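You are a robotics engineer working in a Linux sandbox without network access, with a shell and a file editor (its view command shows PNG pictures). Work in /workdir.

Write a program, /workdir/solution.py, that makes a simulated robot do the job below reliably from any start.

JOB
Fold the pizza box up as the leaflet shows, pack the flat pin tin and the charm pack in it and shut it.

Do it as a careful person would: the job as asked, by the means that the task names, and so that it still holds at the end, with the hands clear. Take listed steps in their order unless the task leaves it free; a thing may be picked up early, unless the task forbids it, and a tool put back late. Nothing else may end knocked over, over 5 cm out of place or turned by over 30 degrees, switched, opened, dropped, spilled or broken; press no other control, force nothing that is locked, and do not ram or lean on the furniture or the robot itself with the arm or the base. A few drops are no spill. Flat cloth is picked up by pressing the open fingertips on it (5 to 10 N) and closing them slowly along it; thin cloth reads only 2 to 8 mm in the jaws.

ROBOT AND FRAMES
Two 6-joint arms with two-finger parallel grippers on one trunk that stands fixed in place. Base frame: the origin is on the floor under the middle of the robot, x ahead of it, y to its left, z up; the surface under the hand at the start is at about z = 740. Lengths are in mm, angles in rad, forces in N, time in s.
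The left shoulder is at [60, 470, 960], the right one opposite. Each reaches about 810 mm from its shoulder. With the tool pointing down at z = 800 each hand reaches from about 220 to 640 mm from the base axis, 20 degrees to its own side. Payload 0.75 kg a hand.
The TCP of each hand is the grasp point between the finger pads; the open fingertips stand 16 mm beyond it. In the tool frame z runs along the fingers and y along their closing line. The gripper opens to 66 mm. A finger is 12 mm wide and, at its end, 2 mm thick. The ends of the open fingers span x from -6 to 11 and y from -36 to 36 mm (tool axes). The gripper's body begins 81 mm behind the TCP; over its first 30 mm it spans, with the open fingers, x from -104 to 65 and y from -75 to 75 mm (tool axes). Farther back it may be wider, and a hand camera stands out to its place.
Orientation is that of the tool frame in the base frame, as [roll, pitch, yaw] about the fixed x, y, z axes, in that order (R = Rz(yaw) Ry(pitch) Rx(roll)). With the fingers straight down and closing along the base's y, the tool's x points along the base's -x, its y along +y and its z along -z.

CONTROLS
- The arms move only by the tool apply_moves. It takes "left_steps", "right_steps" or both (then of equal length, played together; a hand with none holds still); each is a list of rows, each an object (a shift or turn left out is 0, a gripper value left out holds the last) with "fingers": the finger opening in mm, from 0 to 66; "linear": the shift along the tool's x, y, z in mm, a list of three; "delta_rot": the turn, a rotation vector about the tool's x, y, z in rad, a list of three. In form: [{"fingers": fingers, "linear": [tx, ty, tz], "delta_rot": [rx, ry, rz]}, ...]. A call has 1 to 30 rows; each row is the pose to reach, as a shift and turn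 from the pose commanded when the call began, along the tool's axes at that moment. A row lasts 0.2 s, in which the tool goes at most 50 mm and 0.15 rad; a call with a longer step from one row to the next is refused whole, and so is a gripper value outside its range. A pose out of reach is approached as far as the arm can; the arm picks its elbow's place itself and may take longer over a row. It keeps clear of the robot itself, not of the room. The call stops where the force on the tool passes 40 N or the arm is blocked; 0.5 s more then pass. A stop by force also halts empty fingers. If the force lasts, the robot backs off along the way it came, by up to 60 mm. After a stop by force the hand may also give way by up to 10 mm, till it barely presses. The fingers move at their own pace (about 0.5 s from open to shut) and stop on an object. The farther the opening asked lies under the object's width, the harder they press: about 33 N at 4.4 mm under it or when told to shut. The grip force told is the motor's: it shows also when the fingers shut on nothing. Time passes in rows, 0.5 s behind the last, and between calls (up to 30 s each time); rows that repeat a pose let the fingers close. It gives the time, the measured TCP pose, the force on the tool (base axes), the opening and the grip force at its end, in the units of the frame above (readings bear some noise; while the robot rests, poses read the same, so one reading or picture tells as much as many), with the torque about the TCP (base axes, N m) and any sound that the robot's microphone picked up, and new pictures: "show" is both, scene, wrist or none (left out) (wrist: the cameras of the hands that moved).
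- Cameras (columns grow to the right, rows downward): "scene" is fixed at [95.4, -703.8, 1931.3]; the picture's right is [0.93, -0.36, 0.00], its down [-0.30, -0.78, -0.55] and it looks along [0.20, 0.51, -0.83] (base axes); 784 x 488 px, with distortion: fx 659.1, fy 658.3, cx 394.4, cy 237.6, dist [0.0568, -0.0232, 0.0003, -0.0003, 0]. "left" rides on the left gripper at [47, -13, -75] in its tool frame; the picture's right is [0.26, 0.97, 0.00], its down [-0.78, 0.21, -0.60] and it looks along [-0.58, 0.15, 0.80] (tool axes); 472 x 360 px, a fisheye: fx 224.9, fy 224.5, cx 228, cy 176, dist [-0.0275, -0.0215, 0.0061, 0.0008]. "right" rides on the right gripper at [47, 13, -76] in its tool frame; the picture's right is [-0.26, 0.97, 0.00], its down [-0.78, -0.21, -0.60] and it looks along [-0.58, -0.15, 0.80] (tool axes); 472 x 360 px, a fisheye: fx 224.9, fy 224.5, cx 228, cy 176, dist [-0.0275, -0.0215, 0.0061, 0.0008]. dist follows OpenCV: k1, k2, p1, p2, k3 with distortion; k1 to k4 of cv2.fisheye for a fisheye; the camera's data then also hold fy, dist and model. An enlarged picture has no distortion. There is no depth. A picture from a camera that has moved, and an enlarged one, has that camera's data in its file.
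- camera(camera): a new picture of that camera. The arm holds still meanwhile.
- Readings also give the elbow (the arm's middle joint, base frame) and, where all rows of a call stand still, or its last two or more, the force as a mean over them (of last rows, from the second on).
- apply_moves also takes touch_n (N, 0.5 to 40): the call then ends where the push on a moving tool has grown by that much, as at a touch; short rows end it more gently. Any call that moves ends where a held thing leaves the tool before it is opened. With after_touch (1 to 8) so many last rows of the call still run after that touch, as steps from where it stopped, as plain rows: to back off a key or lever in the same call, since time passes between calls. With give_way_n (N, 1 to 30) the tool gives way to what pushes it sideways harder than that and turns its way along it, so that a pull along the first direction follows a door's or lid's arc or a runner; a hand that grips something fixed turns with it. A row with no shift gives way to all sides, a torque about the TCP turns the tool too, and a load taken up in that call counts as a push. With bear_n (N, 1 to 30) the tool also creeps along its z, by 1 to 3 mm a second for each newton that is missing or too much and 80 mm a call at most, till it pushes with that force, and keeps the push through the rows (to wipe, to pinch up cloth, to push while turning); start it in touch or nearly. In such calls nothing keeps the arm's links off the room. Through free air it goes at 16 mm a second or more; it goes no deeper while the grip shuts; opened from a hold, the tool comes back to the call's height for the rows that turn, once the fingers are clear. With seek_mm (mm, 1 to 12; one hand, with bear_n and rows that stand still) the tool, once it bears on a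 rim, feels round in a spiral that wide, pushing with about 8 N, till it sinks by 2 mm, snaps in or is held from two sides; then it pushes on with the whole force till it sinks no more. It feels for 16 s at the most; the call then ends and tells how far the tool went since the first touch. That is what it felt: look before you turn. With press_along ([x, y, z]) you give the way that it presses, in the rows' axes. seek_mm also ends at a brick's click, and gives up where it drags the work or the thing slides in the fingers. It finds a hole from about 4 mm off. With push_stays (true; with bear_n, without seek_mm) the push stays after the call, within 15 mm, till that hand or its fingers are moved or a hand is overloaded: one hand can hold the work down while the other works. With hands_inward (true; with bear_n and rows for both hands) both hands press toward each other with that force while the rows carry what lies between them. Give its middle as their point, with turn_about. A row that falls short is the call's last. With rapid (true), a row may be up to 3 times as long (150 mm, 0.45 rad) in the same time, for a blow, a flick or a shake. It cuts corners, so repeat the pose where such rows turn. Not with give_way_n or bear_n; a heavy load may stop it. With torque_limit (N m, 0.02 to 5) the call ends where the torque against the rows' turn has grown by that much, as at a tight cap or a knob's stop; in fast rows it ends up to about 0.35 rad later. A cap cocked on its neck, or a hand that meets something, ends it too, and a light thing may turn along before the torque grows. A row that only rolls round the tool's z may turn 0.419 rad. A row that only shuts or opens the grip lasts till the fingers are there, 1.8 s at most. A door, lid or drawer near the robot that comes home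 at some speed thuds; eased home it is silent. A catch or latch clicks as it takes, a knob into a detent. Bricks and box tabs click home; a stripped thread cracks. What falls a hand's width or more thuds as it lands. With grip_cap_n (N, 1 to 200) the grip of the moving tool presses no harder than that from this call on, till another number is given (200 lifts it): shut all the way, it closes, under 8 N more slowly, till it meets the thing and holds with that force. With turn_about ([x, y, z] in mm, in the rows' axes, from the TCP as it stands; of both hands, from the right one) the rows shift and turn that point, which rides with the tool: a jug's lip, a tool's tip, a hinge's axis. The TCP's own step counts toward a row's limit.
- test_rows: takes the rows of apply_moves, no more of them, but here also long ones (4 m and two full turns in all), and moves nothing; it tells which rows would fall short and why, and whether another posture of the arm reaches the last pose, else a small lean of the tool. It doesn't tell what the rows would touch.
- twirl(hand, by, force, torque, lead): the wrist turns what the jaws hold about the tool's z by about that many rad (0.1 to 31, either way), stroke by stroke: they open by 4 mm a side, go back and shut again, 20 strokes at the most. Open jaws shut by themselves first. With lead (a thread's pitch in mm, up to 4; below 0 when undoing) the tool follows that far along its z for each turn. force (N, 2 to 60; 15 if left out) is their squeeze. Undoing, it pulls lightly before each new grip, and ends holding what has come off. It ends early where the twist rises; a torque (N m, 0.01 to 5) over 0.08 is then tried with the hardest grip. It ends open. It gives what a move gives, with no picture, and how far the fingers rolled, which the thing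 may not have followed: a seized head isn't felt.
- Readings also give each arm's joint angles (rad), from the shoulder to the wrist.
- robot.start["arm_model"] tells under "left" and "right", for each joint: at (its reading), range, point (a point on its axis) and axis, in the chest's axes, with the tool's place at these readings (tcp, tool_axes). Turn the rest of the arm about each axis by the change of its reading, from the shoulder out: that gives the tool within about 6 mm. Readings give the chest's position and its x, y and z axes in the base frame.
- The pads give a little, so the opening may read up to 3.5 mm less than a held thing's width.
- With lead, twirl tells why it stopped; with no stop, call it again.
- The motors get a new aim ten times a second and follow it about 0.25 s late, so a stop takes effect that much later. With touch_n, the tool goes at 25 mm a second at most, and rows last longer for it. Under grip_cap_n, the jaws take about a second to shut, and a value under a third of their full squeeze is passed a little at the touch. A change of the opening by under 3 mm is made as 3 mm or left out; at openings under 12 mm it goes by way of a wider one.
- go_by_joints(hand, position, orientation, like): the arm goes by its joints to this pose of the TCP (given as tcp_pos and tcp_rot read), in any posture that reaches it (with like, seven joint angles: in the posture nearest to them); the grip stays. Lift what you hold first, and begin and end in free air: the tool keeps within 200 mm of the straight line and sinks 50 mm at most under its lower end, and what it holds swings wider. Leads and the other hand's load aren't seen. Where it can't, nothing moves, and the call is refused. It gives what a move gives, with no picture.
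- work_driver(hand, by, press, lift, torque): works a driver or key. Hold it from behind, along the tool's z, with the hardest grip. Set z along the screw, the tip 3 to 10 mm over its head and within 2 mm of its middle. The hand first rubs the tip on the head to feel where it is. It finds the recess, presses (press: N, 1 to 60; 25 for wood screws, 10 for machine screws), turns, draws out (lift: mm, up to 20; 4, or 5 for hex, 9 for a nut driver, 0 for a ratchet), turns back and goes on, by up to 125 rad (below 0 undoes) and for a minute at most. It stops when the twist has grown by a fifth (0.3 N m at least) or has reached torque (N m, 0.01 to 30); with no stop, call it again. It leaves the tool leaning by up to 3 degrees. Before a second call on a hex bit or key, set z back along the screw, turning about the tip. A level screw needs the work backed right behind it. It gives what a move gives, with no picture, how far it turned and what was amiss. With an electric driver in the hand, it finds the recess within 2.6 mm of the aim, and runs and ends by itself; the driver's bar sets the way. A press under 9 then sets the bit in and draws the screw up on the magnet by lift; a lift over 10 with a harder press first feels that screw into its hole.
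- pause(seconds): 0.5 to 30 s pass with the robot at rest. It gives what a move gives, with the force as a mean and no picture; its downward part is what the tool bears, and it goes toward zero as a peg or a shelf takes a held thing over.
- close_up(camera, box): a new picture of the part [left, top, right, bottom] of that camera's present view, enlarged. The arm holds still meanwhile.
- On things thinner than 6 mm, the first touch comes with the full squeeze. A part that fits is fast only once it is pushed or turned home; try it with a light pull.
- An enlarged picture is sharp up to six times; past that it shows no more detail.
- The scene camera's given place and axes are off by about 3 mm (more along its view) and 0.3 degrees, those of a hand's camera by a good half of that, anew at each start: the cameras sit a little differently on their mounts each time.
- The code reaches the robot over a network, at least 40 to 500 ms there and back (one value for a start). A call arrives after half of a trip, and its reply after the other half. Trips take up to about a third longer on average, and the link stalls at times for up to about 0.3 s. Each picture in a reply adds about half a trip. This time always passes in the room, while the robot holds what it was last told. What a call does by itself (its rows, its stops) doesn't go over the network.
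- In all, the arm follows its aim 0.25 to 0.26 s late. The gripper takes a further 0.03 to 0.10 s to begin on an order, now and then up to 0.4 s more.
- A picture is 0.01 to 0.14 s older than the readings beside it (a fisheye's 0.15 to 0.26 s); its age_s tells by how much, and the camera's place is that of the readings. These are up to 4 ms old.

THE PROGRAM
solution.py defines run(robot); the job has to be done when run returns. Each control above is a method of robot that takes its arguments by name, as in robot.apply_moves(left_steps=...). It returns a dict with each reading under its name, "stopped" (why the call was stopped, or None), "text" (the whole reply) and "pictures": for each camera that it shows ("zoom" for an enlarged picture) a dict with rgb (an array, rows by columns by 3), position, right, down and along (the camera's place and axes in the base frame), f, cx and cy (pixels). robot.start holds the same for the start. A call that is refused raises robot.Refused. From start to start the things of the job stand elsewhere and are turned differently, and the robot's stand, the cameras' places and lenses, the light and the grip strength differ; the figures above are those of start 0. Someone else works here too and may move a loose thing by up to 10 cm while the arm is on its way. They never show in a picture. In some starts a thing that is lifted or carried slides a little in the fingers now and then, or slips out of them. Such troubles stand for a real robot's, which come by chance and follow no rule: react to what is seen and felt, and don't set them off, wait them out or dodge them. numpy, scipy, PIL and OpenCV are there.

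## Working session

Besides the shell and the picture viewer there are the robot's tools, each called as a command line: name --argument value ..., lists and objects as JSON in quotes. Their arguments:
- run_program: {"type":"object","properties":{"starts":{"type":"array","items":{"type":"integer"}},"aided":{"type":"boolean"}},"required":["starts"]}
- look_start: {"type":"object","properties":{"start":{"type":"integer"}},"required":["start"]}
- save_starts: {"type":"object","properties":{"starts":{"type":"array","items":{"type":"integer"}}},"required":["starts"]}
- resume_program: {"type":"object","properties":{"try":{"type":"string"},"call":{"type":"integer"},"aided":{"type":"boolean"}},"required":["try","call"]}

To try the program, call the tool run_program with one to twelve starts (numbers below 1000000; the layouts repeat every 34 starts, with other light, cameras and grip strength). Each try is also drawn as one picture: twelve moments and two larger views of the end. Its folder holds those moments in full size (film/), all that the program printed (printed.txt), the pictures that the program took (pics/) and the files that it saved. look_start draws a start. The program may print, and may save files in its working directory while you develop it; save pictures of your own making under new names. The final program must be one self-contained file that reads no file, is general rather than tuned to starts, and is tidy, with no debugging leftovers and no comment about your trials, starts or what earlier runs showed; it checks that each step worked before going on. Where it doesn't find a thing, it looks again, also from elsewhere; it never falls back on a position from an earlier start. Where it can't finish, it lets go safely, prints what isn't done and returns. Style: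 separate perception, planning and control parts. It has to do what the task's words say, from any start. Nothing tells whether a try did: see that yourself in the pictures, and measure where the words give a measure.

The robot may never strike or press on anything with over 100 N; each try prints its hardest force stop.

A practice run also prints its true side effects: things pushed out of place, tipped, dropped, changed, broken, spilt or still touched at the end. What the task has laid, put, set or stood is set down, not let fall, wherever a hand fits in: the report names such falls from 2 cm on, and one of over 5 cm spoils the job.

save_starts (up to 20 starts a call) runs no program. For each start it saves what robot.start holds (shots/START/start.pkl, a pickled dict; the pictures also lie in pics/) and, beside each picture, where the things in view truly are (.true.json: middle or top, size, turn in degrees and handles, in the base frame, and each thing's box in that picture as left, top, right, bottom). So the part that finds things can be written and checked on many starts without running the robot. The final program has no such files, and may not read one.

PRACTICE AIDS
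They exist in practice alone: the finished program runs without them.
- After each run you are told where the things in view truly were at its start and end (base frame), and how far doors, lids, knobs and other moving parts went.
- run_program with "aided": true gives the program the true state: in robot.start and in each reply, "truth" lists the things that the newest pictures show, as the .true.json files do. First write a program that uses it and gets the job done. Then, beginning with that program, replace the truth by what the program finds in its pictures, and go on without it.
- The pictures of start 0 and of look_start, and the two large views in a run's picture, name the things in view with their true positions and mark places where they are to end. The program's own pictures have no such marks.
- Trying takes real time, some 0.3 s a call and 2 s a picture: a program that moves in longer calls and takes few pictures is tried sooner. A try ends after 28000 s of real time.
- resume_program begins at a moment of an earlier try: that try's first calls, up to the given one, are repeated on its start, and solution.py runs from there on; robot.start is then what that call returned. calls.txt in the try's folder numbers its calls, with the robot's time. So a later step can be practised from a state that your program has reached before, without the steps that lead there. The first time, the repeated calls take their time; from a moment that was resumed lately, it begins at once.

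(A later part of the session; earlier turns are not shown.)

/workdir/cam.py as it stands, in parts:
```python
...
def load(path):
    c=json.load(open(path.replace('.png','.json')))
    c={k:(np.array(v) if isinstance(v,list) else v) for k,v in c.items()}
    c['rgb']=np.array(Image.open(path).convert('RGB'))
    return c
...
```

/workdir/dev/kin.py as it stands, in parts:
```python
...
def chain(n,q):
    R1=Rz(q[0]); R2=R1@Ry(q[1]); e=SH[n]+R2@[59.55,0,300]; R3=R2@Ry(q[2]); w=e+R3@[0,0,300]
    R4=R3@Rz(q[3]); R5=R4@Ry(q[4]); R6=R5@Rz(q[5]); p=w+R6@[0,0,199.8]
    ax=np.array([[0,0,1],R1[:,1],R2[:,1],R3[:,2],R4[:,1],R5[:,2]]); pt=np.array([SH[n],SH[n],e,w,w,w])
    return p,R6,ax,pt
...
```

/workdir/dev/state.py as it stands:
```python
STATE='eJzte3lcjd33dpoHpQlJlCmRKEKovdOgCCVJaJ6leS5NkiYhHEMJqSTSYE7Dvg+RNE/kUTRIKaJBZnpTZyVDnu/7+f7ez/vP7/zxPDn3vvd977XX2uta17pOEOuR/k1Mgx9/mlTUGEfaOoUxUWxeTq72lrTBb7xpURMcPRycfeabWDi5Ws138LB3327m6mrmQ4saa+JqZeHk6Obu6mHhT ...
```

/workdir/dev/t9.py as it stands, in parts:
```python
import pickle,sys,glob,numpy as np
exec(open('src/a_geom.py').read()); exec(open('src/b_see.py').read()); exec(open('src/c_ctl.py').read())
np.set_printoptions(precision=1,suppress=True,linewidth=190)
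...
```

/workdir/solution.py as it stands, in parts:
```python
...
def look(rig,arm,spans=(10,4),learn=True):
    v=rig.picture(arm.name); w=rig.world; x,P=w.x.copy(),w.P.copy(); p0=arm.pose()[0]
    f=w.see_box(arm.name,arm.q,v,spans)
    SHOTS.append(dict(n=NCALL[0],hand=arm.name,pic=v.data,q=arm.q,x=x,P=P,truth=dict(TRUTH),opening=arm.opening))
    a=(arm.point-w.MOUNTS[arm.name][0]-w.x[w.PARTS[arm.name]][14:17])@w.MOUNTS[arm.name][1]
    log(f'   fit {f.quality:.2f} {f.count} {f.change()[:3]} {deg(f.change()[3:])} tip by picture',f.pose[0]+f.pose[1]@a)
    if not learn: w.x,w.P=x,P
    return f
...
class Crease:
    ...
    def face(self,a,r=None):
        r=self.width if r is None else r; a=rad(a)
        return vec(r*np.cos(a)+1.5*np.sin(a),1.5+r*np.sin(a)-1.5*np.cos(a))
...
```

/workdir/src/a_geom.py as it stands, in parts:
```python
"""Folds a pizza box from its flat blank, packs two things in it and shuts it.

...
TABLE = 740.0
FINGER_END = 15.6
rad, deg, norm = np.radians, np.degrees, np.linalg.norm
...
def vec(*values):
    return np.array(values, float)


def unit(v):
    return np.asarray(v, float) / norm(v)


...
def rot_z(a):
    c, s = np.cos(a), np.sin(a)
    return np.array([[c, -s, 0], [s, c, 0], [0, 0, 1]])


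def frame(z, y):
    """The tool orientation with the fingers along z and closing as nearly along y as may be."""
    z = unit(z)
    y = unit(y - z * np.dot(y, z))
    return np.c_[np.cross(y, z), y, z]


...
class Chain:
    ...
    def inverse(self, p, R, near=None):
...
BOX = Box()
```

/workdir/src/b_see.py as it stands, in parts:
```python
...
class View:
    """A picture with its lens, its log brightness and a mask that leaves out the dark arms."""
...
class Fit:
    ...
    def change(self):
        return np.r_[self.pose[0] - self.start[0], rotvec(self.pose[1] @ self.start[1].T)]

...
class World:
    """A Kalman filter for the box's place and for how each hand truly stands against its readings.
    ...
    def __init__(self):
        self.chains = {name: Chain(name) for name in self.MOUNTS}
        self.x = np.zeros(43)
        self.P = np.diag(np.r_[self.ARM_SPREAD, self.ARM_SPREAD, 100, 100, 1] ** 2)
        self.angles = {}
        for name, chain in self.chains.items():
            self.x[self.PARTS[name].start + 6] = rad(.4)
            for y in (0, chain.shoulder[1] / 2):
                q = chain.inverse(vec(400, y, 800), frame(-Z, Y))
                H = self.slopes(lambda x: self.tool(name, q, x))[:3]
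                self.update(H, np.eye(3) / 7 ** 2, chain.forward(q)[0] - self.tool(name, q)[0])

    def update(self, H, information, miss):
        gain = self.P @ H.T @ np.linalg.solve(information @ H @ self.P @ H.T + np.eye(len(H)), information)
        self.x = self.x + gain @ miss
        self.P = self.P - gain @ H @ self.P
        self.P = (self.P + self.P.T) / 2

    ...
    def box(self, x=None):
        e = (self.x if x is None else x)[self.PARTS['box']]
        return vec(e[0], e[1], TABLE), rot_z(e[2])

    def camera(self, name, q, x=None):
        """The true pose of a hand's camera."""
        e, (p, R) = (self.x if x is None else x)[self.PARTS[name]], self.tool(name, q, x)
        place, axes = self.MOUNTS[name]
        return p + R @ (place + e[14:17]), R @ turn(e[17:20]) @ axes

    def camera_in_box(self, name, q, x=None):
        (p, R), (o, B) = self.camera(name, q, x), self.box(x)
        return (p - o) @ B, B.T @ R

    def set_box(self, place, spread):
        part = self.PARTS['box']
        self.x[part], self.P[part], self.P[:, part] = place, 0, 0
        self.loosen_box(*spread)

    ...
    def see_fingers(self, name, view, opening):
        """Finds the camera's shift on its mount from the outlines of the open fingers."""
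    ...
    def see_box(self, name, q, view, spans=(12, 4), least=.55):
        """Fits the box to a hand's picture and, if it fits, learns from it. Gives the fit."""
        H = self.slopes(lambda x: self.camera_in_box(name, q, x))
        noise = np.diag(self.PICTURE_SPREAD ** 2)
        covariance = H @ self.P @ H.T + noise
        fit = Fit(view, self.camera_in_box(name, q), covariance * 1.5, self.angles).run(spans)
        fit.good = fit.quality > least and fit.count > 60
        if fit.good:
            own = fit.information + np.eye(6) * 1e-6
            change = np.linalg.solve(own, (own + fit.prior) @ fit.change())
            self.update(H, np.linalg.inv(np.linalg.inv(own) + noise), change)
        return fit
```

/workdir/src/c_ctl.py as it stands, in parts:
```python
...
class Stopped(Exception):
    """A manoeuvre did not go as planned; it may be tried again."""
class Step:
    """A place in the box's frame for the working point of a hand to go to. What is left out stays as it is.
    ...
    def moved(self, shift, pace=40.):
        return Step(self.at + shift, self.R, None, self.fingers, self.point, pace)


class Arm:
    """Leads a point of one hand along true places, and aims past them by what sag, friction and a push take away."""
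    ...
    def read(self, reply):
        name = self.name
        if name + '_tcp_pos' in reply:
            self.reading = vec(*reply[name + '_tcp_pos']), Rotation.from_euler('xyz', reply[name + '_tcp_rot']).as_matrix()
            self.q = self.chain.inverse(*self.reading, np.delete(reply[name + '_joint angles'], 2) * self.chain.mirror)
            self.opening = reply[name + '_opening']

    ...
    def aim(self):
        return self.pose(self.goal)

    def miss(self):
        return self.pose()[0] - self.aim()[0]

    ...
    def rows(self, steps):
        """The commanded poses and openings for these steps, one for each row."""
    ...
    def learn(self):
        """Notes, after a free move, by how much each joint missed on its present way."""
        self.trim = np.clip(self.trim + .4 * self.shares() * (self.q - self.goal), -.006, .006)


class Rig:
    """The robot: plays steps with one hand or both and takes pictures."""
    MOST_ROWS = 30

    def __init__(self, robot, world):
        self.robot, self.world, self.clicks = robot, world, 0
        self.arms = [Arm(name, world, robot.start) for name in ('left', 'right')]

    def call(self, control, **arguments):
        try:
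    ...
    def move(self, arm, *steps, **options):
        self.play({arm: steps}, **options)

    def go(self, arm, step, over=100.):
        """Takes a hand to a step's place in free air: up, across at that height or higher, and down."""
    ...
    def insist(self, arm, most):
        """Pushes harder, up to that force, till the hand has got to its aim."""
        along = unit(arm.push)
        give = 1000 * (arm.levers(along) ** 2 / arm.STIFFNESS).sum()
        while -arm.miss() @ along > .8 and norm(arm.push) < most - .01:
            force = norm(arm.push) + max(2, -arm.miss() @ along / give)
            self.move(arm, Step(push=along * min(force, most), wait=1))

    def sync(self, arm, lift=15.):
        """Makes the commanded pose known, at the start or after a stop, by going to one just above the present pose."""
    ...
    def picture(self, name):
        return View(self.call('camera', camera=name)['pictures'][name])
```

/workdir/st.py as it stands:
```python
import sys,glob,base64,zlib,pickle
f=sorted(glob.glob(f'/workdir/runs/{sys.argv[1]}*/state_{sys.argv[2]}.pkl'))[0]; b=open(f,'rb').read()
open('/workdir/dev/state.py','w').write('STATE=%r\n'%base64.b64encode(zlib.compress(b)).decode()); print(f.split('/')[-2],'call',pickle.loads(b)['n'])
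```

```bash
cd /workdir && python3 - <<'E'
s=open('src/b_see.py').read()
s=s.replace("self.angles = {}","self.folds = dict.fromkeys(BOX.parent, 0.)").replace("covariance * 1.5, self.angles)","covariance * 1.5, self.folds)")
s=s.replace('''    def camera_in_box(self, name, q, x=None):
        (p, R), (o, B) = self.camera(name, q, x), self.box(x)
        return (p - o) @ B, B.T @ R
''','''    def into_box(self, p, R, x=None):
        o, B = self.box(x)
        return (p - o) @ B, B.T @ R

    def camera_in_box(self, name, q, x=None):
        return self.into_box(*self.camera(name, q, x), x)
''')
open('src/b_see.py','w').write(s)
E
cat > src/d_plan.py <<'E'


# ======================================================================== planning

class Unfinished(Exception):
    """A step of the job could not be done."""


class Stance:
    """A way to hold a hand. The jaws close along `outward`, and the hand leans (degrees) `toward` its camera's side.

    edge: the place on the finger's end that does the work, along the tool's x.
    """

    def __init__(self, outward, toward, lean, edge=10.):
        self.outward, self.toward, self.lean, self.edge = outward, toward, rad(lean), edge

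    def step(self, at, tilt=0., opening=66., finger=1, **more):
        """Puts the end of the outer pad (1), the inner one (-1) or their middle (0) at a place; tilts the top outward."""
        c, s = np.cos(rad(tilt)), np.sin(rad(tilt))
        R = frame(-(self.outward * s + Z * c) * np.cos(self.lean) - self.toward * np.sin(self.lean), self.outward * c - Z * s)
        flip = np.sign(R[:, 0] @ self.toward)
        point = vec(self.edge, finger * flip * opening / 2, FINGER_END)
        return Step(np.asarray(at, float), R * (flip, flip, 1), point=point, **{'fingers': opening, **more})


class Crease:
    """A crease that lies on the table, at one place along it, and the width of the card beyond it."""
    WIDTHS = {'side': 49.5, 'wing': 40.7, 'wall top': 54.6, 'lid': 223.2}

    def __init__(self, name, along):
        self.name, self.out, self.width = name, BOX.out[name], self.WIDTHS[name.rstrip('+-')]
        self.origin = BOX.pivot[name] + np.abs(np.cross(self.out, Z)) * along

    def radial(self, fold):
        return self.out * np.cos(rad(fold)) + Z * np.sin(rad(fold))

    def normal(self, fold):
        return self.radial(fold + 90)

    def at(self, fold, inset=0., height=0.):
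        """A point of the folded card, inset from its edge and above its outer face."""
        return self.origin + (self.width - inset) * self.radial(fold) + (height - BOX.THICK / 2) * self.normal(fold)


def sided(name, s):
    return name + ('+' if s > 0 else '-')


def rest_after(fold):
    """The angle to which a crease springs back from a fold."""
    return max(.6 * (fold - 12), min(fold, 10))


def first_in_reach(arm, plans):
    """The first of these plans, each some lists of steps, that the arm reaches."""
    for plan in plans:
        if arm.reaches(sum(plan, [])):
            return plan
    raise Stopped('no posture reaches the place')


class Moves:
    """The single manoeuvres. Most come to a place above their work, look there, work, withdraw and look again."""
    NO_PUSH = np.zeros(3)
    BEFORE, BEHIND = Stance(Y, -X, 3, 7), Stance(-Y, -X, 3, 7)

    def __init__(self, robot):
        self.world = World()
        self.rig = Rig(robot, self.world)
        self.left, self.right = self.rig.arms
        self.move = self.rig.move

    def look(self, arm):
        raise NotImplementedError

    def fold(self, name):
        return self.world.folds[name]

    def approach(self, arm, step):
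        self.rig.go(arm, step)
        self.look(arm)

    def review(self, arm, **expected):
        """Looks at what a manoeuvre has done."""
        self.world.expect(expected)
        self.look(arm)

    def feel(self, arm, height):
        self.world.feel(arm.name, arm.q, arm.point, TABLE + height)

    def park(self, arm):
        self.rig.go(arm, Stance(X, arm.toward, 15).step((-20, 270 * arm.toward[1], 150), finger=0))

    def hold(self, arm, x, y, lean=35., force=26., opening=66.):
        """Holds the card down with both fingertips."""
        step = Stance(X, arm.toward, lean).step((x, y, BOX.THICK), 0, opening, 0, pace=4)
        if arm.push.any() and norm(arm.aim()[0] - step.at) < 10:
            return
        self.approach(arm, step.moved(75 * Z))
        self.move(arm, step.moved(10 * Z, 20), step, Step(push=-force * Z))
        self.feel(arm, BOX.THICK)

    def drag(self, x, y):
        """Slides the box by its flat lid, so that its middle comes to this place of the base frame."""
        arm, step = self.right, Stance(X, -Y, 0, 5).step((0, -200, BOX.THICK), finger=0, pace=4)
        self.approach(arm, step.moved(75 * Z))
        at, R = self.world.into_box(vec(x, y, TABLE) + step.at, step.R)
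        self.move(arm, step.moved(10 * Z, 20), step, Step(push=-15 * Z))
        self.feel(arm, BOX.THICK)
        self.move(arm, Step(push=-15 * Z + 6 * unit(at - step.at)), Step(at, R, pace=10, wait=1), Step(push=self.NO_PUSH),
                  Step(at + 15 * Z, pace=8), Step(at + 110 * Z))
        self.world.set_box(vec(x, y, 0), (10, 2))
        self.look(arm)

    def lift_edge(self, arm, crease, stances, tilt, top, grip):
        """Presses a pad against the edge of card that lies flat, and lifts it by friction."""
        def plan(stance):
            def step(at, **more):
                return stance.step(at, tilt, 40, **more)
            beside = step(crease.at(0, -4, .3), pace=4)
            down = [beside.moved(70 * Z), beside.moved(10 * Z, 15), beside, Step(push=-3 * Z)]
            arc = [step(crease.at(0, 0, .3), push=-6 * crease.out), step(crease.at(0, 1.3, .7), push=2 * Z - grip * crease.out, wait=2)]
            for fold in np.linspace(0, top, int(rad(top) * crease.width / 4))[1:]:
                force = 2.5 * crease.normal(fold) - grip * crease.radial(fold) * np.interp(rad(fold) * crease.width, (50, 100), (1, .6))
                arc.append(step(crease.at(fold, 1.3, 1), push=force, pace=5))
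            return down, arc
        down, arc = first_in_reach(arm, map(plan, stances))
        self.approach(arm, down[0])
        self.move(arm, *down[1:])
        self.feel(arm, .3)
        self.move(arm, *arc)
        end = arc[-1]
        lower = crease.at(min(rest_after(top) + 5, top), -4, 1) - end.at
        self.move(arm, Step(push=end.push / 3), *[Step(crease.at(a, 1, 1), pace=12) for a in np.linspace(top, rest_after(top) + 5, 7)],
                  Step(end.at + lower + 15 * crease.out, push=self.NO_PUSH, pace=6), Step(end.at + lower + 25 * crease.out + 60 * Z))

    def sweep(self, arm, crease, target, most=28.):
        """Pushes a panel that stands off the table over to an angle, with a pad on its outer face."""
        def plan(tilt0, lean):
            start, stance = self.fold(crease.name), Stance(crease.out, arm.toward if crease.out[0] else -X, lean)
            below = min(12, crease.at(start)[2] - 1.5 - max(0, 3 - tilt0))

            def step(fold, off=0., force=1., **more):
                tilt = np.interp(fold, (45, 90), (tilt0, 0))
                if fold < 90 - tilt:
                    at = crease.at(fold) - np.interp(fold, (start + 20, start + 50), (below, 12)) * crease.radial(90 - tilt)
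                else:
                    at = crease.at(fold, np.interp(fold, (100, 135), (12, 7)))
                push = crease.normal(max(fold, 72)) * force * np.interp(fold, (20, 60, 90, 135, 165), (8, 6, 7, 11, 16))
                return stance.step(at + off, tilt, push=push, **more)
            come = [step(start, 12 * crease.out + 70 * Z, 0), step(start, 9 * crease.out + 6 * Z, 0, pace=15),
                    step(start, 5 * crease.out, 0, pace=5)]
            over = [step(a, pace=7) for a in np.linspace(start, target, int(abs(target - start) / 7) + 2)] + [Step(wait=1)]
            back = [step(a, force=0, pace=10) for a in np.linspace(target, 78, int((target - 78) / 10) + 2)]
            return come, over, back + [back[-1].moved(8 * crease.out + 65 * Z, 20)]

        def best():
            return first_in_reach(arm, (plan(*p) for p in ((20, 15), (15, 20), (10, 25), (5, 30), (0, 30), (0, 38), (0, 45), (0, 52))))
        self.approach(arm, best()[0][0])
        come, over, back = best()
        self.move(arm, *come, *over)
        self.rig.insist(arm, most)
        self.move(arm, *back)
        self.review(arm, **{crease.name: max(rest_after(target), min(target - 5, 85))})

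    def turn_ear(self, arm, s, end, target=167.):
        """Turns an ear of a raised side in, well past its place, with a finger that stands upright behind it."""
        side, ear = sided('side', s), sided('front ear' if end > 0 else 'back ear', s)

        def plan(lean, tilt0):
            start, stance = self.fold(ear), Stance(s * X, end * Y, lean, 0)

            def step(fold, wall=80., **more):
                at = BOX.place(ear, vec(s * 104, end * 131.5, 0), {side: wall, ear: fold})[0]
                at = np.maximum(at - s * X * np.interp(fold, (85, 100), (0, 2.4)), (-np.inf, -np.inf, 13))
                return stance.step(at, np.interp(fold, (50, 100, 150), (tilt0, 0, -12)), np.interp(fold, (95, 125), (66, 0)), **more)
            over = [step(start - 28, pace=15)] + [step(a, pace=8) for a in np.linspace(start - 15, target, 20)] + [Step(wait=1)]
            back = [step(a, 74, pace=12) for a in np.linspace(target, rest_after(target) - 15, 8)]
            return [over[0].moved(70 * Z)], over, back + [back[-1].moved(80 * Z + end * 30 * Y, 20)]

        def best():
            return first_in_reach(arm, (plan(*p) for p in ((30, 16), (30, 10), (35, 6), (40, 3), (45, 0), (52, 0))))
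        self.approach(arm, best()[0][0])
        _, over, back = best()
        self.move(arm, *over, grip_cap_n=25)
        if norm(arm.miss()) > 12:
            raise Stopped('the finger did not get round with the ear')
        self.move(arm, *back)
        self.review(arm, **{ear: 88, side: 76})

    def roll_over(self):
        """Gets a finger under the lifted front strip, stands the front wall up and rolls the strip over the ears."""
        arm, stance, names = self.left, Stance(Y, -X, 8, 5), ('front wall', 'wall top', 'inner wall')

        def step(folds, **more):
            total, folds = sum(folds), dict(zip(names, folds))
            tilt = np.interp(total, (180, 225, 255, 268), (35, 22, 6, 0))
            at, R = BOX.place('inner wall', vec(-10, 183 if total > 77 else 200, -1.2), folds)
            at = np.maximum(at + 1.2 * Y - (total <= 77) * vec(0, 3.8, 16.6), (-np.inf, -np.inf, 4))
            span = (np.interp(total, (240, 268), (101, 98)) - at[1]) / np.cos(rad(tilt))
            opening = np.clip(span, 0, 66) if folds['front wall'] >= 90 else 0
            return stance.step(at, tilt, opening, -1, push=R @ Z * np.interp(total, (110, 180, 240, 265), (0, 8, 8, 0)), **more)
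        self.approach(arm, step([self.fold(n) for n in names]).moved(20 * Y + 60 * Z))
        wall, top, inner = now = [self.fold(n) for n in names]
        self.move(arm, step(now).moved(20 * Y, 15), step(now).moved(5 * Y, 10),
                  *[step((a, top + 6, inner + 6), pace=8) for a in np.linspace(wall, 90, 18)], grip_cap_n=25)
        self.move(arm, *[step(f, pace=6) for f in np.linspace((90, top + 6, inner + 6), (90, 90, 90), 25)])

    def latch(self):
        """While the left hand keeps the rolled wall together, the right one presses its top down till the tabs click."""
        left, right, at = self.left, self.right, self.left.pose()[0]
        press = Stance(-X, -Y, 8, 5).step((-76, 90, 53), 47, 0, pace=3)
        self.move(left, Step(at - 2 * Z, push=-6 * Z, fingers=0, wait=5), grip_cap_n=10)
        self.rig.go(right, press.moved(vec(-40, -120, 50)))
        self.move(right, press.moved(vec(-20, 0, 30)), press.moved(9 * Z, 15), press, Step(push=-26 * Z, wait=2))
        self.rig.play({right: [Step(push=-28 * Z, wait=6)], left: [Step(at - 9 * Z, push=-20 * Z, pace=2, wait=2)]})
        self.rig.play({right: [Step(push=self.NO_PUSH), press.moved(vec(-20, 0, 30), 10), press.moved(vec(-40, -160, 90))],
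                       left: [Step(wait=8), Step(push=self.NO_PUSH)]})
        self.move(left, Step(fingers=20, wait=2), Step(at + 80 * Z, pace=12))
        self.review(right, **{'front wall': 90, 'wall top': 85, 'inner wall': 95, 'side+': 89, 'side-': 89})

    def press_wall(self):
        """Presses the latched front wall home."""
        arm, step = self.left, Stance(X, Y, 15).step((0, 90, 53), 0, 60, 0, pace=3)
        self.approach(arm, step.moved(60 * Z))
        self.move(arm, step.moved(8 * Z, 10), step, Step(push=-32 * Z, wait=2))
        self.move(arm, Step(push=self.NO_PUSH), step.moved(15 * Z, 8), step.moved(70 * Z))
        self.review(arm, **{'front wall': 90, 'wall top': 90, 'inner wall': 90})

    def twist(self, name, point, heading, closing, lower_lid):
        """Takes a panel on the rim of the lifted lid by its faces and turns it up about its crease."""
        arm, target = self.right, 118.

        def step(fold, level=1., out=0., **more):
            folds = {'back wall': self.fold('back wall') * level, 'lid': self.fold('lid') * level, name: fold}
            at, R = BOX.place(name, point - out * heading, folds)
            return Step(at, R @ frame(heading, closing), point=vec(5, 0, FINGER_END), **more)

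        def level(fold):
            return np.interp(fold, (20, 100), (1, 0)) if lower_lid else 1
        self.approach(arm, step(self.fold(name), out=80, fingers=40))
        start, rest = self.fold(name), rest_after(target) - 4
        self.move(arm, step(start, out=45, pace=15), step(start, pace=8), Step(fingers=0, wait=4), grip_cap_n=200)
        if not 1.2 < arm.opening < 5:
            raise Stopped('the jaws missed the card')
        self.move(arm, *[step(a, level(a), pace=16) for a in np.linspace(start, target, 18)], Step(wait=1))
        self.move(arm, *[step(a, level(target), pace=18) for a in np.linspace(target, rest, 8)], Step(fingers=24, wait=2),
                  step(rest, level(target), 45, pace=10), step(rest, level(target), 90))
        self.review(arm, **{name: rest, 'lid': 6 if lower_lid else self.fold('lid') - 2})

    def under_lid(self, wall, lid, reach, off=1.5, ahead=0., up=0., pace=8.):
        """The step that puts the shut fingers under the lid, that far from its crease."""
        at, R = BOX.place('lid', vec(0, -146 - reach, -off), {'back wall': wall, 'lid': lid})
        at[2] = max(at[2], 2.6)
        tilt = min(np.interp(at[2], (2, 20, 45, 60), (49, 57, 66, 70)), np.interp(wall + lid, (110, 180), (70, 25)))
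        return self.BEHIND.step(at, tilt, 0, push=ahead * Y + up * R @ Z, pace=pace)

    def raise_lid(self):
        """Gets under the lid's end, lifts it and stands the back wall up by the lid's root."""
        arm, step = self.right, self.under_lid
        self.approach(arm, step(0, 0, 250, -100))
        self.move(arm, step(0, 0, 235, -14, pace=15), step(0, 0, 228, -5, pace=4), step(0, 0, 222, pace=4),
                  step(0, 0, 182, pace=5), step(0, 0, 176, ahead=4, pace=3))
        self.move(arm, *[step(0, a, np.interp(a, (15, 45, 65), (176, 165, 140)), ahead=np.interp(a, (10, 35), (3, 1)), pace=10)
                         for a in np.r_[2:21:1.5, 24:67:4]])
        self.move(arm, *[step(0, 67, reach, up=100 / reach, pace=10) for reach in (110, 80, 60, 45, 32)],
                  *[step(a, np.interp(a, (0, 20, 45, 72), (67, 58, 48, 41)), 32, up=4, pace=5) for a in np.linspace(0, 70, 13)])
        self.move(arm, step(50, 35, 32), step(25, 30, 40, 15), step(25, 30, 70, 40, pace=15), step(25, 30, 150, 110, pace=20))
        self.review(arm, **{'back wall': 25, 'lid': 21})

    @staticmethod
    def on_lid(wall, lid, reach, off=0.):
        return BOX.place('lid', vec(0, -146 - reach, -off), {'back wall': wall, 'lid': lid})[0]

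    def straddle(self, upper, lower, ahead, down=0., pace=4.):
        """The step that puts one fingertip on the back wall and the other one on the lid."""
        span = upper - lower
        return self.BEHIND.step(lower, deg(np.arctan2(span[2], span[1])), min(norm(span), 66), push=ahead * Y - down * Z, pace=pace)

    def pitch_lid(self, gape, ahead, down):
        """The step in which the wide open fingers keep the back wall upright and the lid that far from shut."""
        lower, reaches = vec(0, -98, 42), (40, 70)
        reach = np.interp(66, [norm(self.on_lid(90, 90 - gape, r) - lower) for r in reaches], reaches)
        return self.straddle(self.on_lid(90, 90 - gape, reach), lower, ahead, down)

    def on_flap(self, gape, flap, tilt, off=0., inward=0., down=0., pace=4.):
        """The step that puts a pad on the outside of the flap."""
        at, R = BOX.place('flap', vec(0, -357.7, -off), {'back wall': 90, 'lid': 90 - gape, 'flap': flap})
        return self.BEFORE.step(at, tilt, 50, push=inward * R @ Z - down * Z, pace=pace)

    def lower_lid(self):
        """Against a finger before the front wall, stands the back wall up and brings the wings down into the box."""
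        left, right, stop = self.left, self.right, self.BEFORE.step((0, 100, 38), 58, 0, pace=4)
        self.approach(left, stop.moved(vec(0, 50, 70)))
        self.move(left, stop.moved(12 * Y, 15), stop)
        self.approach(right, self.under_lid(self.fold('back wall'), self.fold('lid'), 150, 110))
        wall, lid = self.fold('back wall'), self.fold('lid')
        self.move(right, self.under_lid(wall, lid, 55, 40, pace=15), self.under_lid(wall, lid, 35, 10), self.under_lid(wall, lid, 32, pace=4))
        rise = []
        for a, b in np.linspace((wall, lid), (90, 42), 14):
            upper, tilt = self.on_lid(a, b, 32, 1.5), rad(np.interp(a, (30, 90), (66, 57)))
            lower = upper - np.interp(a, (45, 85), (.01, 42)) * vec(0, np.cos(tilt), np.sin(tilt))
            rise.append(self.straddle(upper, lower, np.interp(a, (30, 90), (2, 6)), pace=5))
        self.rig.play({right: rise, left: [Step(wait=8), Step(push=-2 * Y, wait=3), Step(push=-5 * Y)]})
        spread = [self.straddle(self.on_lid(90, b, reach), vec(0, -98, 42), 7, 2) for b, reach in np.linspace((44, 35), (50, 56), 4)]
        self.move(right, *spread, *[self.pitch_lid(gape, 7, 3) for gape in (35, 30, 25)])
        self.rig.play({left: [Step(push=self.NO_PUSH), stop.moved(vec(0, 50, 7), 15), stop.moved(vec(0, 60, 125), 20)],
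                       right: [self.pitch_lid(20, 1, 3)]})
        self.review(left, **{'back wall': 90, 'lid': 70})

    def tuck_flap(self):
        """Bends the flap in, brings it down behind the front wall and presses the lid home."""
        left, right = self.left, self.right
        gape, flap = 180 - self.fold('back wall') - self.fold('lid'), self.fold('flap')
        self.move(left, self.on_flap(gape, flap, 35, 40, pace=15), self.on_flap(gape, flap, 35, 10, pace=10), self.on_flap(gape, flap, 35))
        for fold, tilt, force in np.linspace((flap, 35, 2), (102, 50, 6), 6)[1:]:
            self.rig.play({left: [self.on_flap(gape, fold, tilt, inward=force)], right: [self.pitch_lid(20, force, 2)]})
        self.move(left, *[self.on_flap(a, 102, 45, inward=6) for a in np.linspace(gape, 14, 4)])
        for a in (12, 9.5):
            self.rig.play({left: [self.on_flap(a, 102, 42, inward=6, down=2)], right: [self.pitch_lid(a, 6, 4)]})
        at = left.aim()[0]
        self.rig.play({left: [Step(at + vec(0, 8, 1), push=self.NO_PUSH, pace=2), Step(at + vec(0, 15, 6), pace=5)],
                       right: [self.pitch_lid(8, 2, 5)]})
        press = self.BEFORE.step((0, 70, 52), 8, 0, push=-4 * Z, pace=3, wait=2)
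        self.move(left, self.BEFORE.step((0, 110, 125), 40, 0, pace=15), press.moved(55 * Z, 15), press.moved(30 * Z, 8), press)
        self.rig.insist(left, 12)
        at = right.aim()[0]
        self.move(right, Step(push=self.NO_PUSH), Step(at + vec(0, -8, 20), pace=5), Step(at + vec(0, -60, 120), pace=15))
        self.move(left, Step(push=self.NO_PUSH), press.moved(10 * Z, 3), press.moved(vec(0, 60, 90)))
        self.review(left, **{'back wall': 89, 'lid': 91, 'flap': 87})

    def pack(self, thing, x):
        """Takes a thing by its long sides and sets it down in the box."""
        arm = self.left

        def plan(place, quarter, lean, swing):
            top, axes = self.world.into_box(*place)
            toward = axes @ rot_z(quarter * np.pi / 2) @ X
            take = Stance(np.cross(toward, Z), toward, lean, 5).step(top - 11 * Z, finger=0, pace=5)
            toward = rot_z(swing) @ Y
            leave = Stance(np.cross(toward, Z), toward, lean, 5).step((x, 0, BOX.THICK + thing.size[2] - 12), opening=0, finger=0, pace=4)
            return [take.moved(70 * Z), take.moved(20 * Z, 15), take], [leave.moved(62 * Z, 25), leave.moved(10 * Z, 12), leave]

        def best():
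            place = self.find(thing)
            return first_in_reach(arm, (plan(place, quarter, lean, 0) for lean in (25, 30, 20, 35, 15) for quarter in thing.quarters))
        self.rig.go(arm, best()[0][0])
        come, carry = best()
        self.move(arm, *come, Step(fingers=0, wait=5), grip_cap_n=15)
        if abs(arm.opening - thing.size[1]) > 6:
            raise Stopped(f'the jaws missed the {thing.name}')
        self.move(arm, Step(come[-1].at + 20 * Z, pace=10), Step(come[-1].at + 50 * Z, pace=20), *carry)
        self.move(arm, Step(fingers=min(66, thing.size[1] + 12), wait=3), Step(carry[-1].at + 20 * Z, pace=8), Step(carry[-1].at + 100 * Z))


class Job(Moves):
    """The steps of the job in the leaflet's order. Each is checked, and tried again where it has not worked."""
    FOLDING_PLACE, PACKING_PLACE = (405., -105.), (405., -45.)

    def achieve(self, what, done, action, tries=4):
        for _ in range(tries):
            if done():
                return
            try:
                action()
            except Stopped as stop:
                print(f'{what}: {stop}')
                self.recover()
        if not done():
            raise Unfinished(what)

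    def recover(self):
        for arm in self.rig.arms:
            self.rig.sync(arm)
        for arm in self.rig.arms:
            self.move(arm, Step(fingers=min(66, arm.opening + 12), wait=2))
            self.park(arm)
        self.look(self.right)

    def place_box(self, x, y):
        def there():
            o, B = self.world.box()
            return norm(o[:2] - (x, y)) < 9 and abs(B[1, 0]) < rad(2.5)
        self.achieve('slide the box into reach', there, lambda: self.drag(x, y))

    def raise_side(self, s):
        name = sided('side', s)
        if self.fold(name) < 6:
            self.hold(self.left, -45 * s, 25 - 15 * s)
            stances = (Stance(s * X, -Y, lean) for lean in (8, 16, 24, 32))
            self.lift_edge(self.right, Crease(name, -25 * s), stances, 6, 28, 12)
            self.review(self.right, **{name: 10})
        else:
            self.hold(self.left, 0, 105)
            self.sweep(self.right, Crease(name, -40), 150)

    def fold_sides(self):
        for enough in (6, 70):
            for s in (1, -1):
                self.achieve('fold the side walls up', lambda: self.fold(sided('side', s)) > enough, lambda: self.raise_side(s))

    def fold_ears(self):
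        def turn_in(s, end):
            if end < 0:
                self.hold(self.left, 0, 105)
            else:
                self.steady_back()
            self.turn_ear(self.left if end > 0 else self.right, s, end)
        for end, name in ((-1, 'back ear'), (1, 'front ear')):
            for s in (1, -1):
                self.achieve('turn the ears in', lambda: self.fold(sided(name, s)) > 80, lambda: turn_in(s, end))

    def steady_back(self):
        if not self.right.push.any():
            self.park(self.left)
        self.hold(self.right, 0, -70, 30, 24, 50)

    def fold_front(self):
        def set_side(name):
            self.steady_back()
            self.sweep(self.left, Crease(name, 60), 91, 12)

        def lifted():
            return self.fold('wall top') + self.fold('inner wall') > 8

        def lift():
            self.steady_back()
            self.lift_edge(self.left, Crease('wall top', -10), [Stance(Y, -X, 8)], 8, 60, 12)
            self.review(self.left, **{'wall top': 18})

        def roll():
            for name in ('side-', 'side+'):
                self.achieve('stand the side walls upright', lambda: self.fold(name) > 82, lambda: set_side(name))
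            self.achieve('lift the front strip', lifted, lift)
            self.steady_back()
            self.roll_over()
            self.latch()
        self.achieve('fold the front wall and latch it', lambda: self.fold('front wall') > 80 and self.fold('wall top') > 70, roll)
        self.achieve('press the front wall home', lambda: self.fold('wall top') > 86, self.press_wall)

    def fold_lid_rim(self):
        def lift():
            self.hold(self.left, 0, 15, 20, 26, 50)
            self.lift_edge(self.right, Crease('lid', 0), [Stance(-Y, -X, 8)], 13, 70, 12)
            self.review(self.right, lid=26)

        def turn_up(name, *grasp):
            self.achieve('lift the lid', lambda: self.fold('lid') + self.fold('back wall') > 16, lift)
            self.hold(self.left, 0, 15, 20, 26, 50)
            self.twist(name, *grasp)

        def set_wing(name):
            self.hold(self.left, 0, 15, 20, 26, 50)
            self.sweep(self.right, Crease(name, -250), 172)
        for s in (-1, 1):
            name, grasp = sided('wing', s), (vec(s * 112, -284, 1.5), unit(vec(-s * .176, 1, 0)), -s * Z, False)
            self.achieve('fold the wings up', lambda: self.fold(name) > 40, lambda: turn_up(name, *grasp))
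        self.achieve('fold the flap up', lambda: self.fold('flap') > 40,
                     lambda: turn_up('flap', vec(0, -342, 1.5), unit(vec(.14, 1, 0)), Z, True))
        for name in ('wing+', 'wing-'):
            self.achieve('fold the wings up', lambda: self.fold(name) > 87, lambda: set_wing(name))

    def fold_back(self):
        def stand_up():
            self.hold(self.left, 0, 42, 33, 22, 44)
            self.raise_lid()
        self.achieve('raise the back wall', lambda: self.fold('back wall') > 15, stand_up)

    def pack_things(self):
        for thing, x in zip(THINGS, (-44, 36)):
            self.achieve(f'pack the {thing.name}', lambda: self.packed(thing), lambda: self.pack(thing, x))

    def shut(self):
        def close():
            self.lower_lid()
            self.tuck_flap()
        self.achieve('shut the lid', lambda: self.fold('back wall') > 83 and self.fold('back wall') + self.fold('lid') > 174, close)
E
cat > dev/dbg.py <<'E'


# ---- development helpers
import pickle, time, traceback, inspect
from collections import namedtuple
np.set_printoptions(precision=1, suppress=True, linewidth=170)
LOG=open('log.txt','w')
def log(*a): print(*a,file=LOG,flush=True)
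TRUTH={}; SEEN={}; NCALL=[0]; SHOTS=[]; MOVES=[]; CLOCK=[0]
def note(r):
    for x in r.get('truth') or []: TRUTH[x['name'].replace('pizza box ','')]=x
_call=Rig.call
def call(self,control,**kw):
    r=_call(self,control,**kw); NCALL[0]+=1; note(r); self.reply=r; CLOCK[0]=r.get('clock',CLOCK[0])
    extra=' | '.join(l for l in r['text'].split('\n') if not l.startswith(('clock','left_','right_','chest','left joints','right joints','stops so far')))
    if r.get('stopped') or (extra and control not in ('camera','close_up')): log(f'  !#{NCALL[0]}',(r.get('stopped') or '')[:70],'|',extra[-150:])
    return r
Rig.call=call
_play=Rig.play
def play(self,plans,**kw):
    tag=next((f.function for f in inspect.stack(0)[1:] if f.function not in ('move','play')),'')
    try: _play(self,plans,**kw)
    finally:
        for a in plans:
            F=vec(*self.reply.get(a.name+'_wrist_force',[0,0,0]))
            MOVES.append(dict(n=NCALL[0],tag=tag,hand=a.name,q=a.q,goal=a.goal,way=a.way,trim=a.trim,cmd=a.chain.inverse(*a.command,a.q),push=a.push,F=F,point=a.point))
            log(f"#{NCALL[0]} {a.name[0]} {tag} {a.aim()[0].round()} err {a.miss()} F {F.round()} o {a.opening}")
Rig.play=play
def save(): pickle.dump(SHOTS,open('shots.pkl','wb')); pickle.dump(MOVES,open('moves.pkl','wb'))
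def keep(job,name):
    w=job.world
    pickle.dump(dict(n=NCALL[0],world={k:v for k,v in vars(w).items() if k!='chains'},arms=[{k:v for k,v in vars(a).items() if k not in ('world','chain')} for a in job.rig.arms],truth=dict(TRUTH),
        job={k:v for k,v in vars(job).items() if k not in ('world','rig','left','right','move')}),open(f'state_{name}.pkl','wb')); log(f'== state {name} at call {NCALL[0]} clock {CLOCK[0]}'); save()
def restore(robot,cls):
    import base64,zlib
    d=pickle.loads(zlib.decompress(base64.b64decode(STATE))); w=World(); vars(w).update(d['world']); rig=Rig.__new__(Rig); rig.robot,rig.world,rig.reply,rig.clicks=robot,w,robot.start,0
    rig.arms=[]
    for s in d['arms']:
        a=Arm.__new__(Arm); vars(a).update(s); a.world=w; a.chain=w.chains[a.name]; rig.arms.append(a)
    job=cls.__new__(cls); vars(job).update(d['job']); job.world,job.rig,job.move=w,rig,rig.move; job.left,job.right=rig.arms; NCALL[0]=d['n']; TRUTH.update(d['truth']); return job
def tname(n):
    s={'+':'left ','-':'right '}.get(n[-1],''); n=n.rstrip('+-')
    return s+{'wing':'lid wing','flap':'lid flap','base':'pizza box'}.get(n,n)
def true_state(things):
    ang={n:TRUTH[tname(n)]['now'] if tname(n) in TRUTH else 0. for n in BOX.parent}
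    poses=BOX.poses(ang); A=[];C=[]
    for n in BOX.names:
        if tname(n) in things:
            ol=BOX.outline[n]; c=np.r_[(ol.min(0)+ol.max(0))/2,1.5]; A.append((poses[n][0]@c+poses[n][1])[:2]); C.append(things[tname(n)]['centre'][:2])
    A=np.array(A); C=np.array(C,float); a=A-A.mean(0); c=C-C.mean(0)
    yaw=np.arctan2((a[:,0]*c[:,1]-a[:,1]*c[:,0]).sum(),(a*c).sum())
    return np.r_[C.mean(0)-rot_z(yaw)[:2,:2]@A.mean(0),yaw],ang
def tell(pose,ang):
    d={k:v for k,v in ang.items() if abs(v-SEEN.get(k,0))>1.5}; SEEN.update(d)
    log(f'  #{NCALL[0]} T {pose[:2]} {deg(pose[2]):.1f}',' '.join(f'{k}={v}' for k,v in d.items()))
E
cat > dev/aid.py <<'E'
Thing=namedtuple('Thing','name size quarters')
THINGS=Thing('charm pack',(57,57,16),(0,1,2,3)),Thing('flat pin tin',(75,48,16),(0,2))
def _expect(self,e): self.expected=dict(e); self.folds={**self.folds,**e}
World.expect=_expect
class Aided(Job):
    def look(self,arm):
        w=self.world; things={}; tag=next(f.function for f in inspect.stack(0)[1:] if f.function not in ('approach','review'))
        for cam in ('scene',arm.name):
            r=self.rig.call('camera',camera=cam); things.update({x['name'].replace('pizza box ',''):x for x in r['truth']})
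        pose,ang=true_state(things); tell(pose,ang)
        SHOTS.append(dict(n=NCALL[0],tag=tag,hand=arm.name,pic=r['pictures'][arm.name],q=arm.q,x=w.x.copy(),P=w.P.copy(),pose=pose,angles=ang,prior=dict(w.folds),expected=getattr(w,'expected',{}),
            fresh=set(things),opening=arm.opening,qs={b.name:b.q for b in self.rig.arms},things={t:TRUTH.get(t) for t in ('charm pack','flat pin tin','notions board')}))
        w.expected={}; w.set_box(pose,(.4,.1)); w.folds=ang
    def find(self,thing):
        self.look(self.left); t=TRUTH[thing.name]; log('  find',t['centre'],t['yaw'],t['tilt']); return vec(*t['centre'])+8*Z,rot_z(rad(t['yaw']))
    def packed(self,thing):
        if thing.name not in TRUTH: self.park(self.left)
        p=self.world.into_box(*self.find(thing))[0]; return max(abs(p[:2]))<55 and p[2]<23
    def calibrate(self):
        rig,w=self.rig,self.world; L,R=rig.arms; note(rig.robot.start)
        for a in rig.arms: log('fingers',w.see_fingers(a.name,View(rig.robot.start['pictures'][a.name]),a.opening))
        for a in rig.arms: rig.sync(a)
        r=rig.call('camera',camera='scene'); c=TRUTH['pizza box']['centre']; w.set_box(vec(c[0],c[1],0),(.5,.1))
        for a,s,other in ((L,1,R),(R,-1,L)):
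            self.park(other)
            u=unit((w.box()[0]-a.chain.shoulder)*(1,1,0))
            for i,(p,t,roll) in enumerate((((-60,s*90,130),15,0),((-40,s*140,70),30,s*.8),((-20,s*70,60),25,-s*.8))):
                st=Stance(np.cross(Z,u),-u,t,5).step(p,finger=0); st.R=st.R@rot_z(roll); self.move(a,st); a.learn()
                v=rig.picture(a.name); x,P=w.x.copy(),w.P.copy(); f=w.see_box(a.name,a.q,v,(36,12,4) if i==0 else (16,6))
                pose,ang=true_state(TRUTH)
                SHOTS.append(dict(n=NCALL[0],tag='cal',hand=a.name,pic=v.data,q=a.q,x=x,P=P,pose=pose,angles=ang,prior=dict(w.folds),expected={},fresh=set(TRUTH),opening=a.opening,qs={b.name:b.q for b in rig.arms},things={t:TRUTH.get(t) for t in ('charm pack','flat pin tin','notions board')}))
                log(f'   fit {f.quality:.2f} {f.count} {f.change()[:3]} {deg(f.change()[3:])}',pose[:2])
    def place1(self): self.place_box(*self.FOLDING_PLACE)
    def place2(self): self.park(self.left); self.place_box(*self.PACKING_PLACE)
    def finish(self):
        for a in self.rig.arms: self.park(a)
        self.rig.call('pause',seconds=20); self.look(self.left); log(self.world.folds)
STAGES='calibrate place1 fold_sides fold_ears fold_front place2 fold_lid_rim fold_back pack_things shut finish'.split()
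def run(robot):
    job=restore(robot,Aided) if 'STATE' in globals() else Aided(robot)
    if 'STATE' not in globals(): job.rig.reply=robot.start
    try:
        for name in STAGES[STAGES.index(FIRST):STAGES.index(LAST)+1]:
            log('=====',name); getattr(job,name)(); keep(job,name)
    except Exception: log(traceback.format_exc()); print(traceback.format_exc()[-300:]); save()
E
cat > mk.sh <<'E'
#!/bin/sh
# mk.sh FIRST LAST [RUN STATE]
cd /workdir; S=""; if [ -n "$3" ]; then python3 st.py $3 $4; S=dev/state.py; fi
cat src/a_geom.py src/b_see.py src/c_ctl.py src/d_plan.py dev/dbg.py $S dev/aid.py > solution.py; echo "FIRST,LAST='$1','$2'" >> solution.py; python3 -m py_compile solution.py
E
cat > dev/dry.py <<'E'
import sys,os,pickle,json,glob; os.chdir('/tmp'); exec(open('/workdir/solution.py').read())
class Fake:
    Refused=KeyError; start=pickle.load(open('/workdir/shots/22/start.pkl','rb'))
WORST={}
def fplay(self,plans,**kw):
    tag=next((f.function for f in inspect.stack(0)[1:] if f.function not in ('move','play','go','approach')),'')
    for a,steps in plans.items():
        for s in steps:
            q0=a.goal; rows=a.rows([s]); a.command=rows[-1][:2]; WORST['rows']=WORST.get('rows',0)+len(rows)
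            if (a.goal<a.LEAST).any() or (a.goal>a.MOST).any(): print('  LIMIT',tag,a.name,a.aim()[0],a.goal.round(2).tolist())
            WORST[tag,a.name]=min(WORST.get((tag,a.name),9),a.goal[2])
        a.q=a.goal; a.opening=max(a.fingers,GRIP[0])
Rig.play=fplay; GRIP=[2.2]
Rig.insist=lambda *a: None
class Dry(Aided):
    def look(self,arm): pass
    def feel(self,*a): pass
    def find(self,thing): GRIP[0]=thing.size[1]; return vec(*ITEMS[thing.name][:2],764),rot_z(rad(ITEMS[thing.name][2]))
    def packed(self,thing): DONE[thing.name]=DONE.get(thing.name,0)+1; return DONE[thing.name]>1
    def recover(self): raise SystemExit('recover')
if __name__=='__main__':
    job=Dry(Fake()); job.FOLDING_PLACE=eval(sys.argv[1]); job.PACKING_PLACE=eval(sys.argv[2]); job.world.set_box(vec(440,-40,0),(1,1)); DONE={}; ITEMS={'flat pin tin':(493,300,-125),'charm pack':(574,252,-116)}
    job.park(job.left)
    for name in STAGES[1:-1]: getattr(job,name)()
    print({k:round(float(v),2) for k,v in WORST.items()})
E
./mk.sh calibrate finish; python3 dev/dry.py 405,-105 405,-45
```

```text
  LIMIT lift_edge right [168.3 -25.   74.9] [0.51, 1.08, 0.58, 0.3, 1.45, -1.07]
  LIMIT lift_edge right [148.6 -20.2 100. ] [0.51, 1.06, 0.52, 0.29, 1.51, -1.06]
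  LIMIT sweep right [150.7 -40.  100. ] [0.47, 0.97, 0.72, 0.43, 1.53, -1.09]
{'rows': 2073.0, ('park', 'left'): 1.41, ('drag', 'right'): 1.63, ('hold', 'left'): 0.83, ('lift_edge', 'right'): 0.52, ('sweep', 'right'): 0.72, ('turn_ear', 'right'): 1.4, ('hold', 'right'): 1.88, ('turn_ear', 'left'): 0.84, ('sweep', 'left'): 0.74, ('lift_edge', 'left'): 1.37, ('roll_over', 'left'): 0.86, ('latch', 'left'): 0.78, ('latch', 'right'): 1.69, ('press_wall', 'left'): 0.89, ('twist', 'right'): 1.29, ('raise_lid', 'right'): 1.96, ('pack', 'left'): 0.79, ('lower_lid', 'left'): 1.82, ('lower_lid', 'right'): 1.78, ('tuck_flap', 'left'): 1.09, ('tuck_flap', 'right'): 1.65}
```

```bash
cd /workdir && ./mk.sh calibrate fold_sides
```

```text
(no output)
```

run_program --starts '[22]' --aided true

```text
start 22: the program ran to its end; ended at 129 s after 71 calls; force stops 0; side effects: swap box is still touched; picture: runs/061_start22/film.png
truly, at the start (base frame, mm): pizza box middle [440.0, -40.0, 741.0], turned -180.0 degrees; flat pin tin middle [493.0, 300.0, 756.0], turned -125.0 degrees; pizza box inside top [440.0, -42.0, 743.0], turned -180.0 degrees; charm pack middle [574.0, 252.0, 756.0], turned -116.0 degrees; pizza box inner wall middle [440.0, 136.0, 741.0], turned to 0.0 degrees (shut 90.0, open 0.0); notions board middle [533.0, 276.0, 744.0], turned -121.0 degrees; pizza box wall top middle [440.0, 109.0, 741.0], turned to -0.0 degrees (shut 90.0, open 0.0); pizza box right side middle [324.0, -40.0, 741.0], turned to 0.0 degrees (shut 90.0, open 0.0); pizza box right back ear middle [324.0, -161.0, 741.0], turned to 0.0 degrees (shut 90.0, open 0.0); pizza box front wall middle [440.0, 81.0, 741.0], turned to -0.0 degrees (shut 90.0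, open 0.0); pizza box back wall middle [440.0, -162.0, 741.0], turned to -0.0 degrees (shut 90.0, open 0.0); pizza box right front ear middle [324.0, 82.0, 741.0], turned to -0.0 degrees (shut 90.0, open 0.0); pizza box left front ear middle [556.0, 82.0, 741.0], turned to -0.0 degrees (shut 90.0, open 0.0); pizza box right lid wing middle [334.0, -281.0, 741.0], turned to 0.0 degrees (shut 90.0, open 0.0); pizza box lid middle [440.0, -278.0, 741.0], turned to 0.0 degrees (shut 90.0, open 0.0); pizza box left side middle [556.0, -40.0, 741.0], turned to 0.0 degrees (shut 90.0, open 0.0)
truly, at the end (base frame, mm): pizza box middle [394.0, -113.0, 741.0], turned 174.0 degrees; flat pin tin middle [493.0, 300.0, 756.0], turned -125.0 degrees; pizza box inside top [394.0, -114.0, 743.0], turned 174.0 degrees; charm pack middle [574.0, 252.0, 756.0], turned -116.0 degrees; pizza box right side middle [278.0, -101.0, 742.0], turned to 0.0 degrees (shut 90.0, open 0.0); pizza box left side middle [510.0, -124.0, 744.0], turned to 5.0 degrees (shut 90.0, open 0.0); pizza box front wall middle [406.0, 8.0, 742.0], turned to 0.1 degrees (shut 90.0, open 0.0); pizza box right front ear middle [291.0, 21.0, 742.0], turned to 0.1 degrees (shut 90.0, open 0.0); pizza box back wall middle [382.0, -233.0, 741.0], turned to 0.0 degrees (shut 90.0, open 0.0); pizza box left back ear middle [497.0, -244.0, 744.0], turned to 0.0 degrees (shut 90.0, open 0.0); pizza box wall top middle [409.0, 36.0, 742.0], turned to 0.0 degrees (shut 90.0, open 0.0); pizza box right back ear middle [267.0, -221.0, 742.0], turned to 0.0 degrees (shut 90.0, open 0.0); pizza box left front ear middle [521.0, -2.0, 744.0], turned to 0.0 degrees (shut 90.0, open 0.0); pizza box inner wall middle [411.0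, 63.0, 742.0], turned to -0.0 degrees (shut 90.0, open 0.0); pizza box leaflet middle [790.0, -109.0, 873.0], turned -103.0 degrees; pizza box left lid wing middle [476.0, -362.0, 742.0], turned to 0.0 degrees (shut 90.0, open 0.0)
truly, parts that move: pizza box inner wall turns from 90 (shut) to 0 (open) degrees: 0 at the start, 0 to 0 on the way, -0 at the end; pizza box wall top turns from 90 (shut) to 0 (open) degrees: -0 at the start, -0 to -0 on the way, 0 at the end; pizza box right side turns from 90 (shut) to 0 (open) degrees: 0 at the start, 0 to 0 on the way, 0 at the end; pizza box right back ear turns from 90 (shut) to 0 (open) degrees: 0 at the start, 0 to 0 on the way, 0 at the end; pizza box front wall turns from 90 (shut) to 0 (open) degrees: -0 at the start, -0 to 0.2 on the way, 0.1 at the end; pizza box back wall turns from 90 (shut) to 0 (open) degrees: -0 at the start, -0 to -0 on the way, 0 at the end; pizza box right front ear turns from 90 (shut) to 0 (open) degrees: -0 at the start, -0 to 0.1 on the way, 0.1 at the end; pizza box left front ear turns from 90 (shut) to 0 (open) degrees: -0 at the start, -0 to -0 on the way, 0 at the end
self.fold(sided('side', s)) > enough, lambda: self.raise_side(s))
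    ~~~~~~~~~~~~^^^^^^^^^^^^^^^^^^^^^^^^^^^^^^^^^^^^^^^^^^^^^^^^^^^^^^^^^^^^^^^^^^^^^^^^^^^^^^^^^^^^^^^^^^^^^^^^^^^^
  File "solution.py", line 1024, in achieve
    raise Unfinished(what)
<run_path>.Unfinished: fold the side walls up
```

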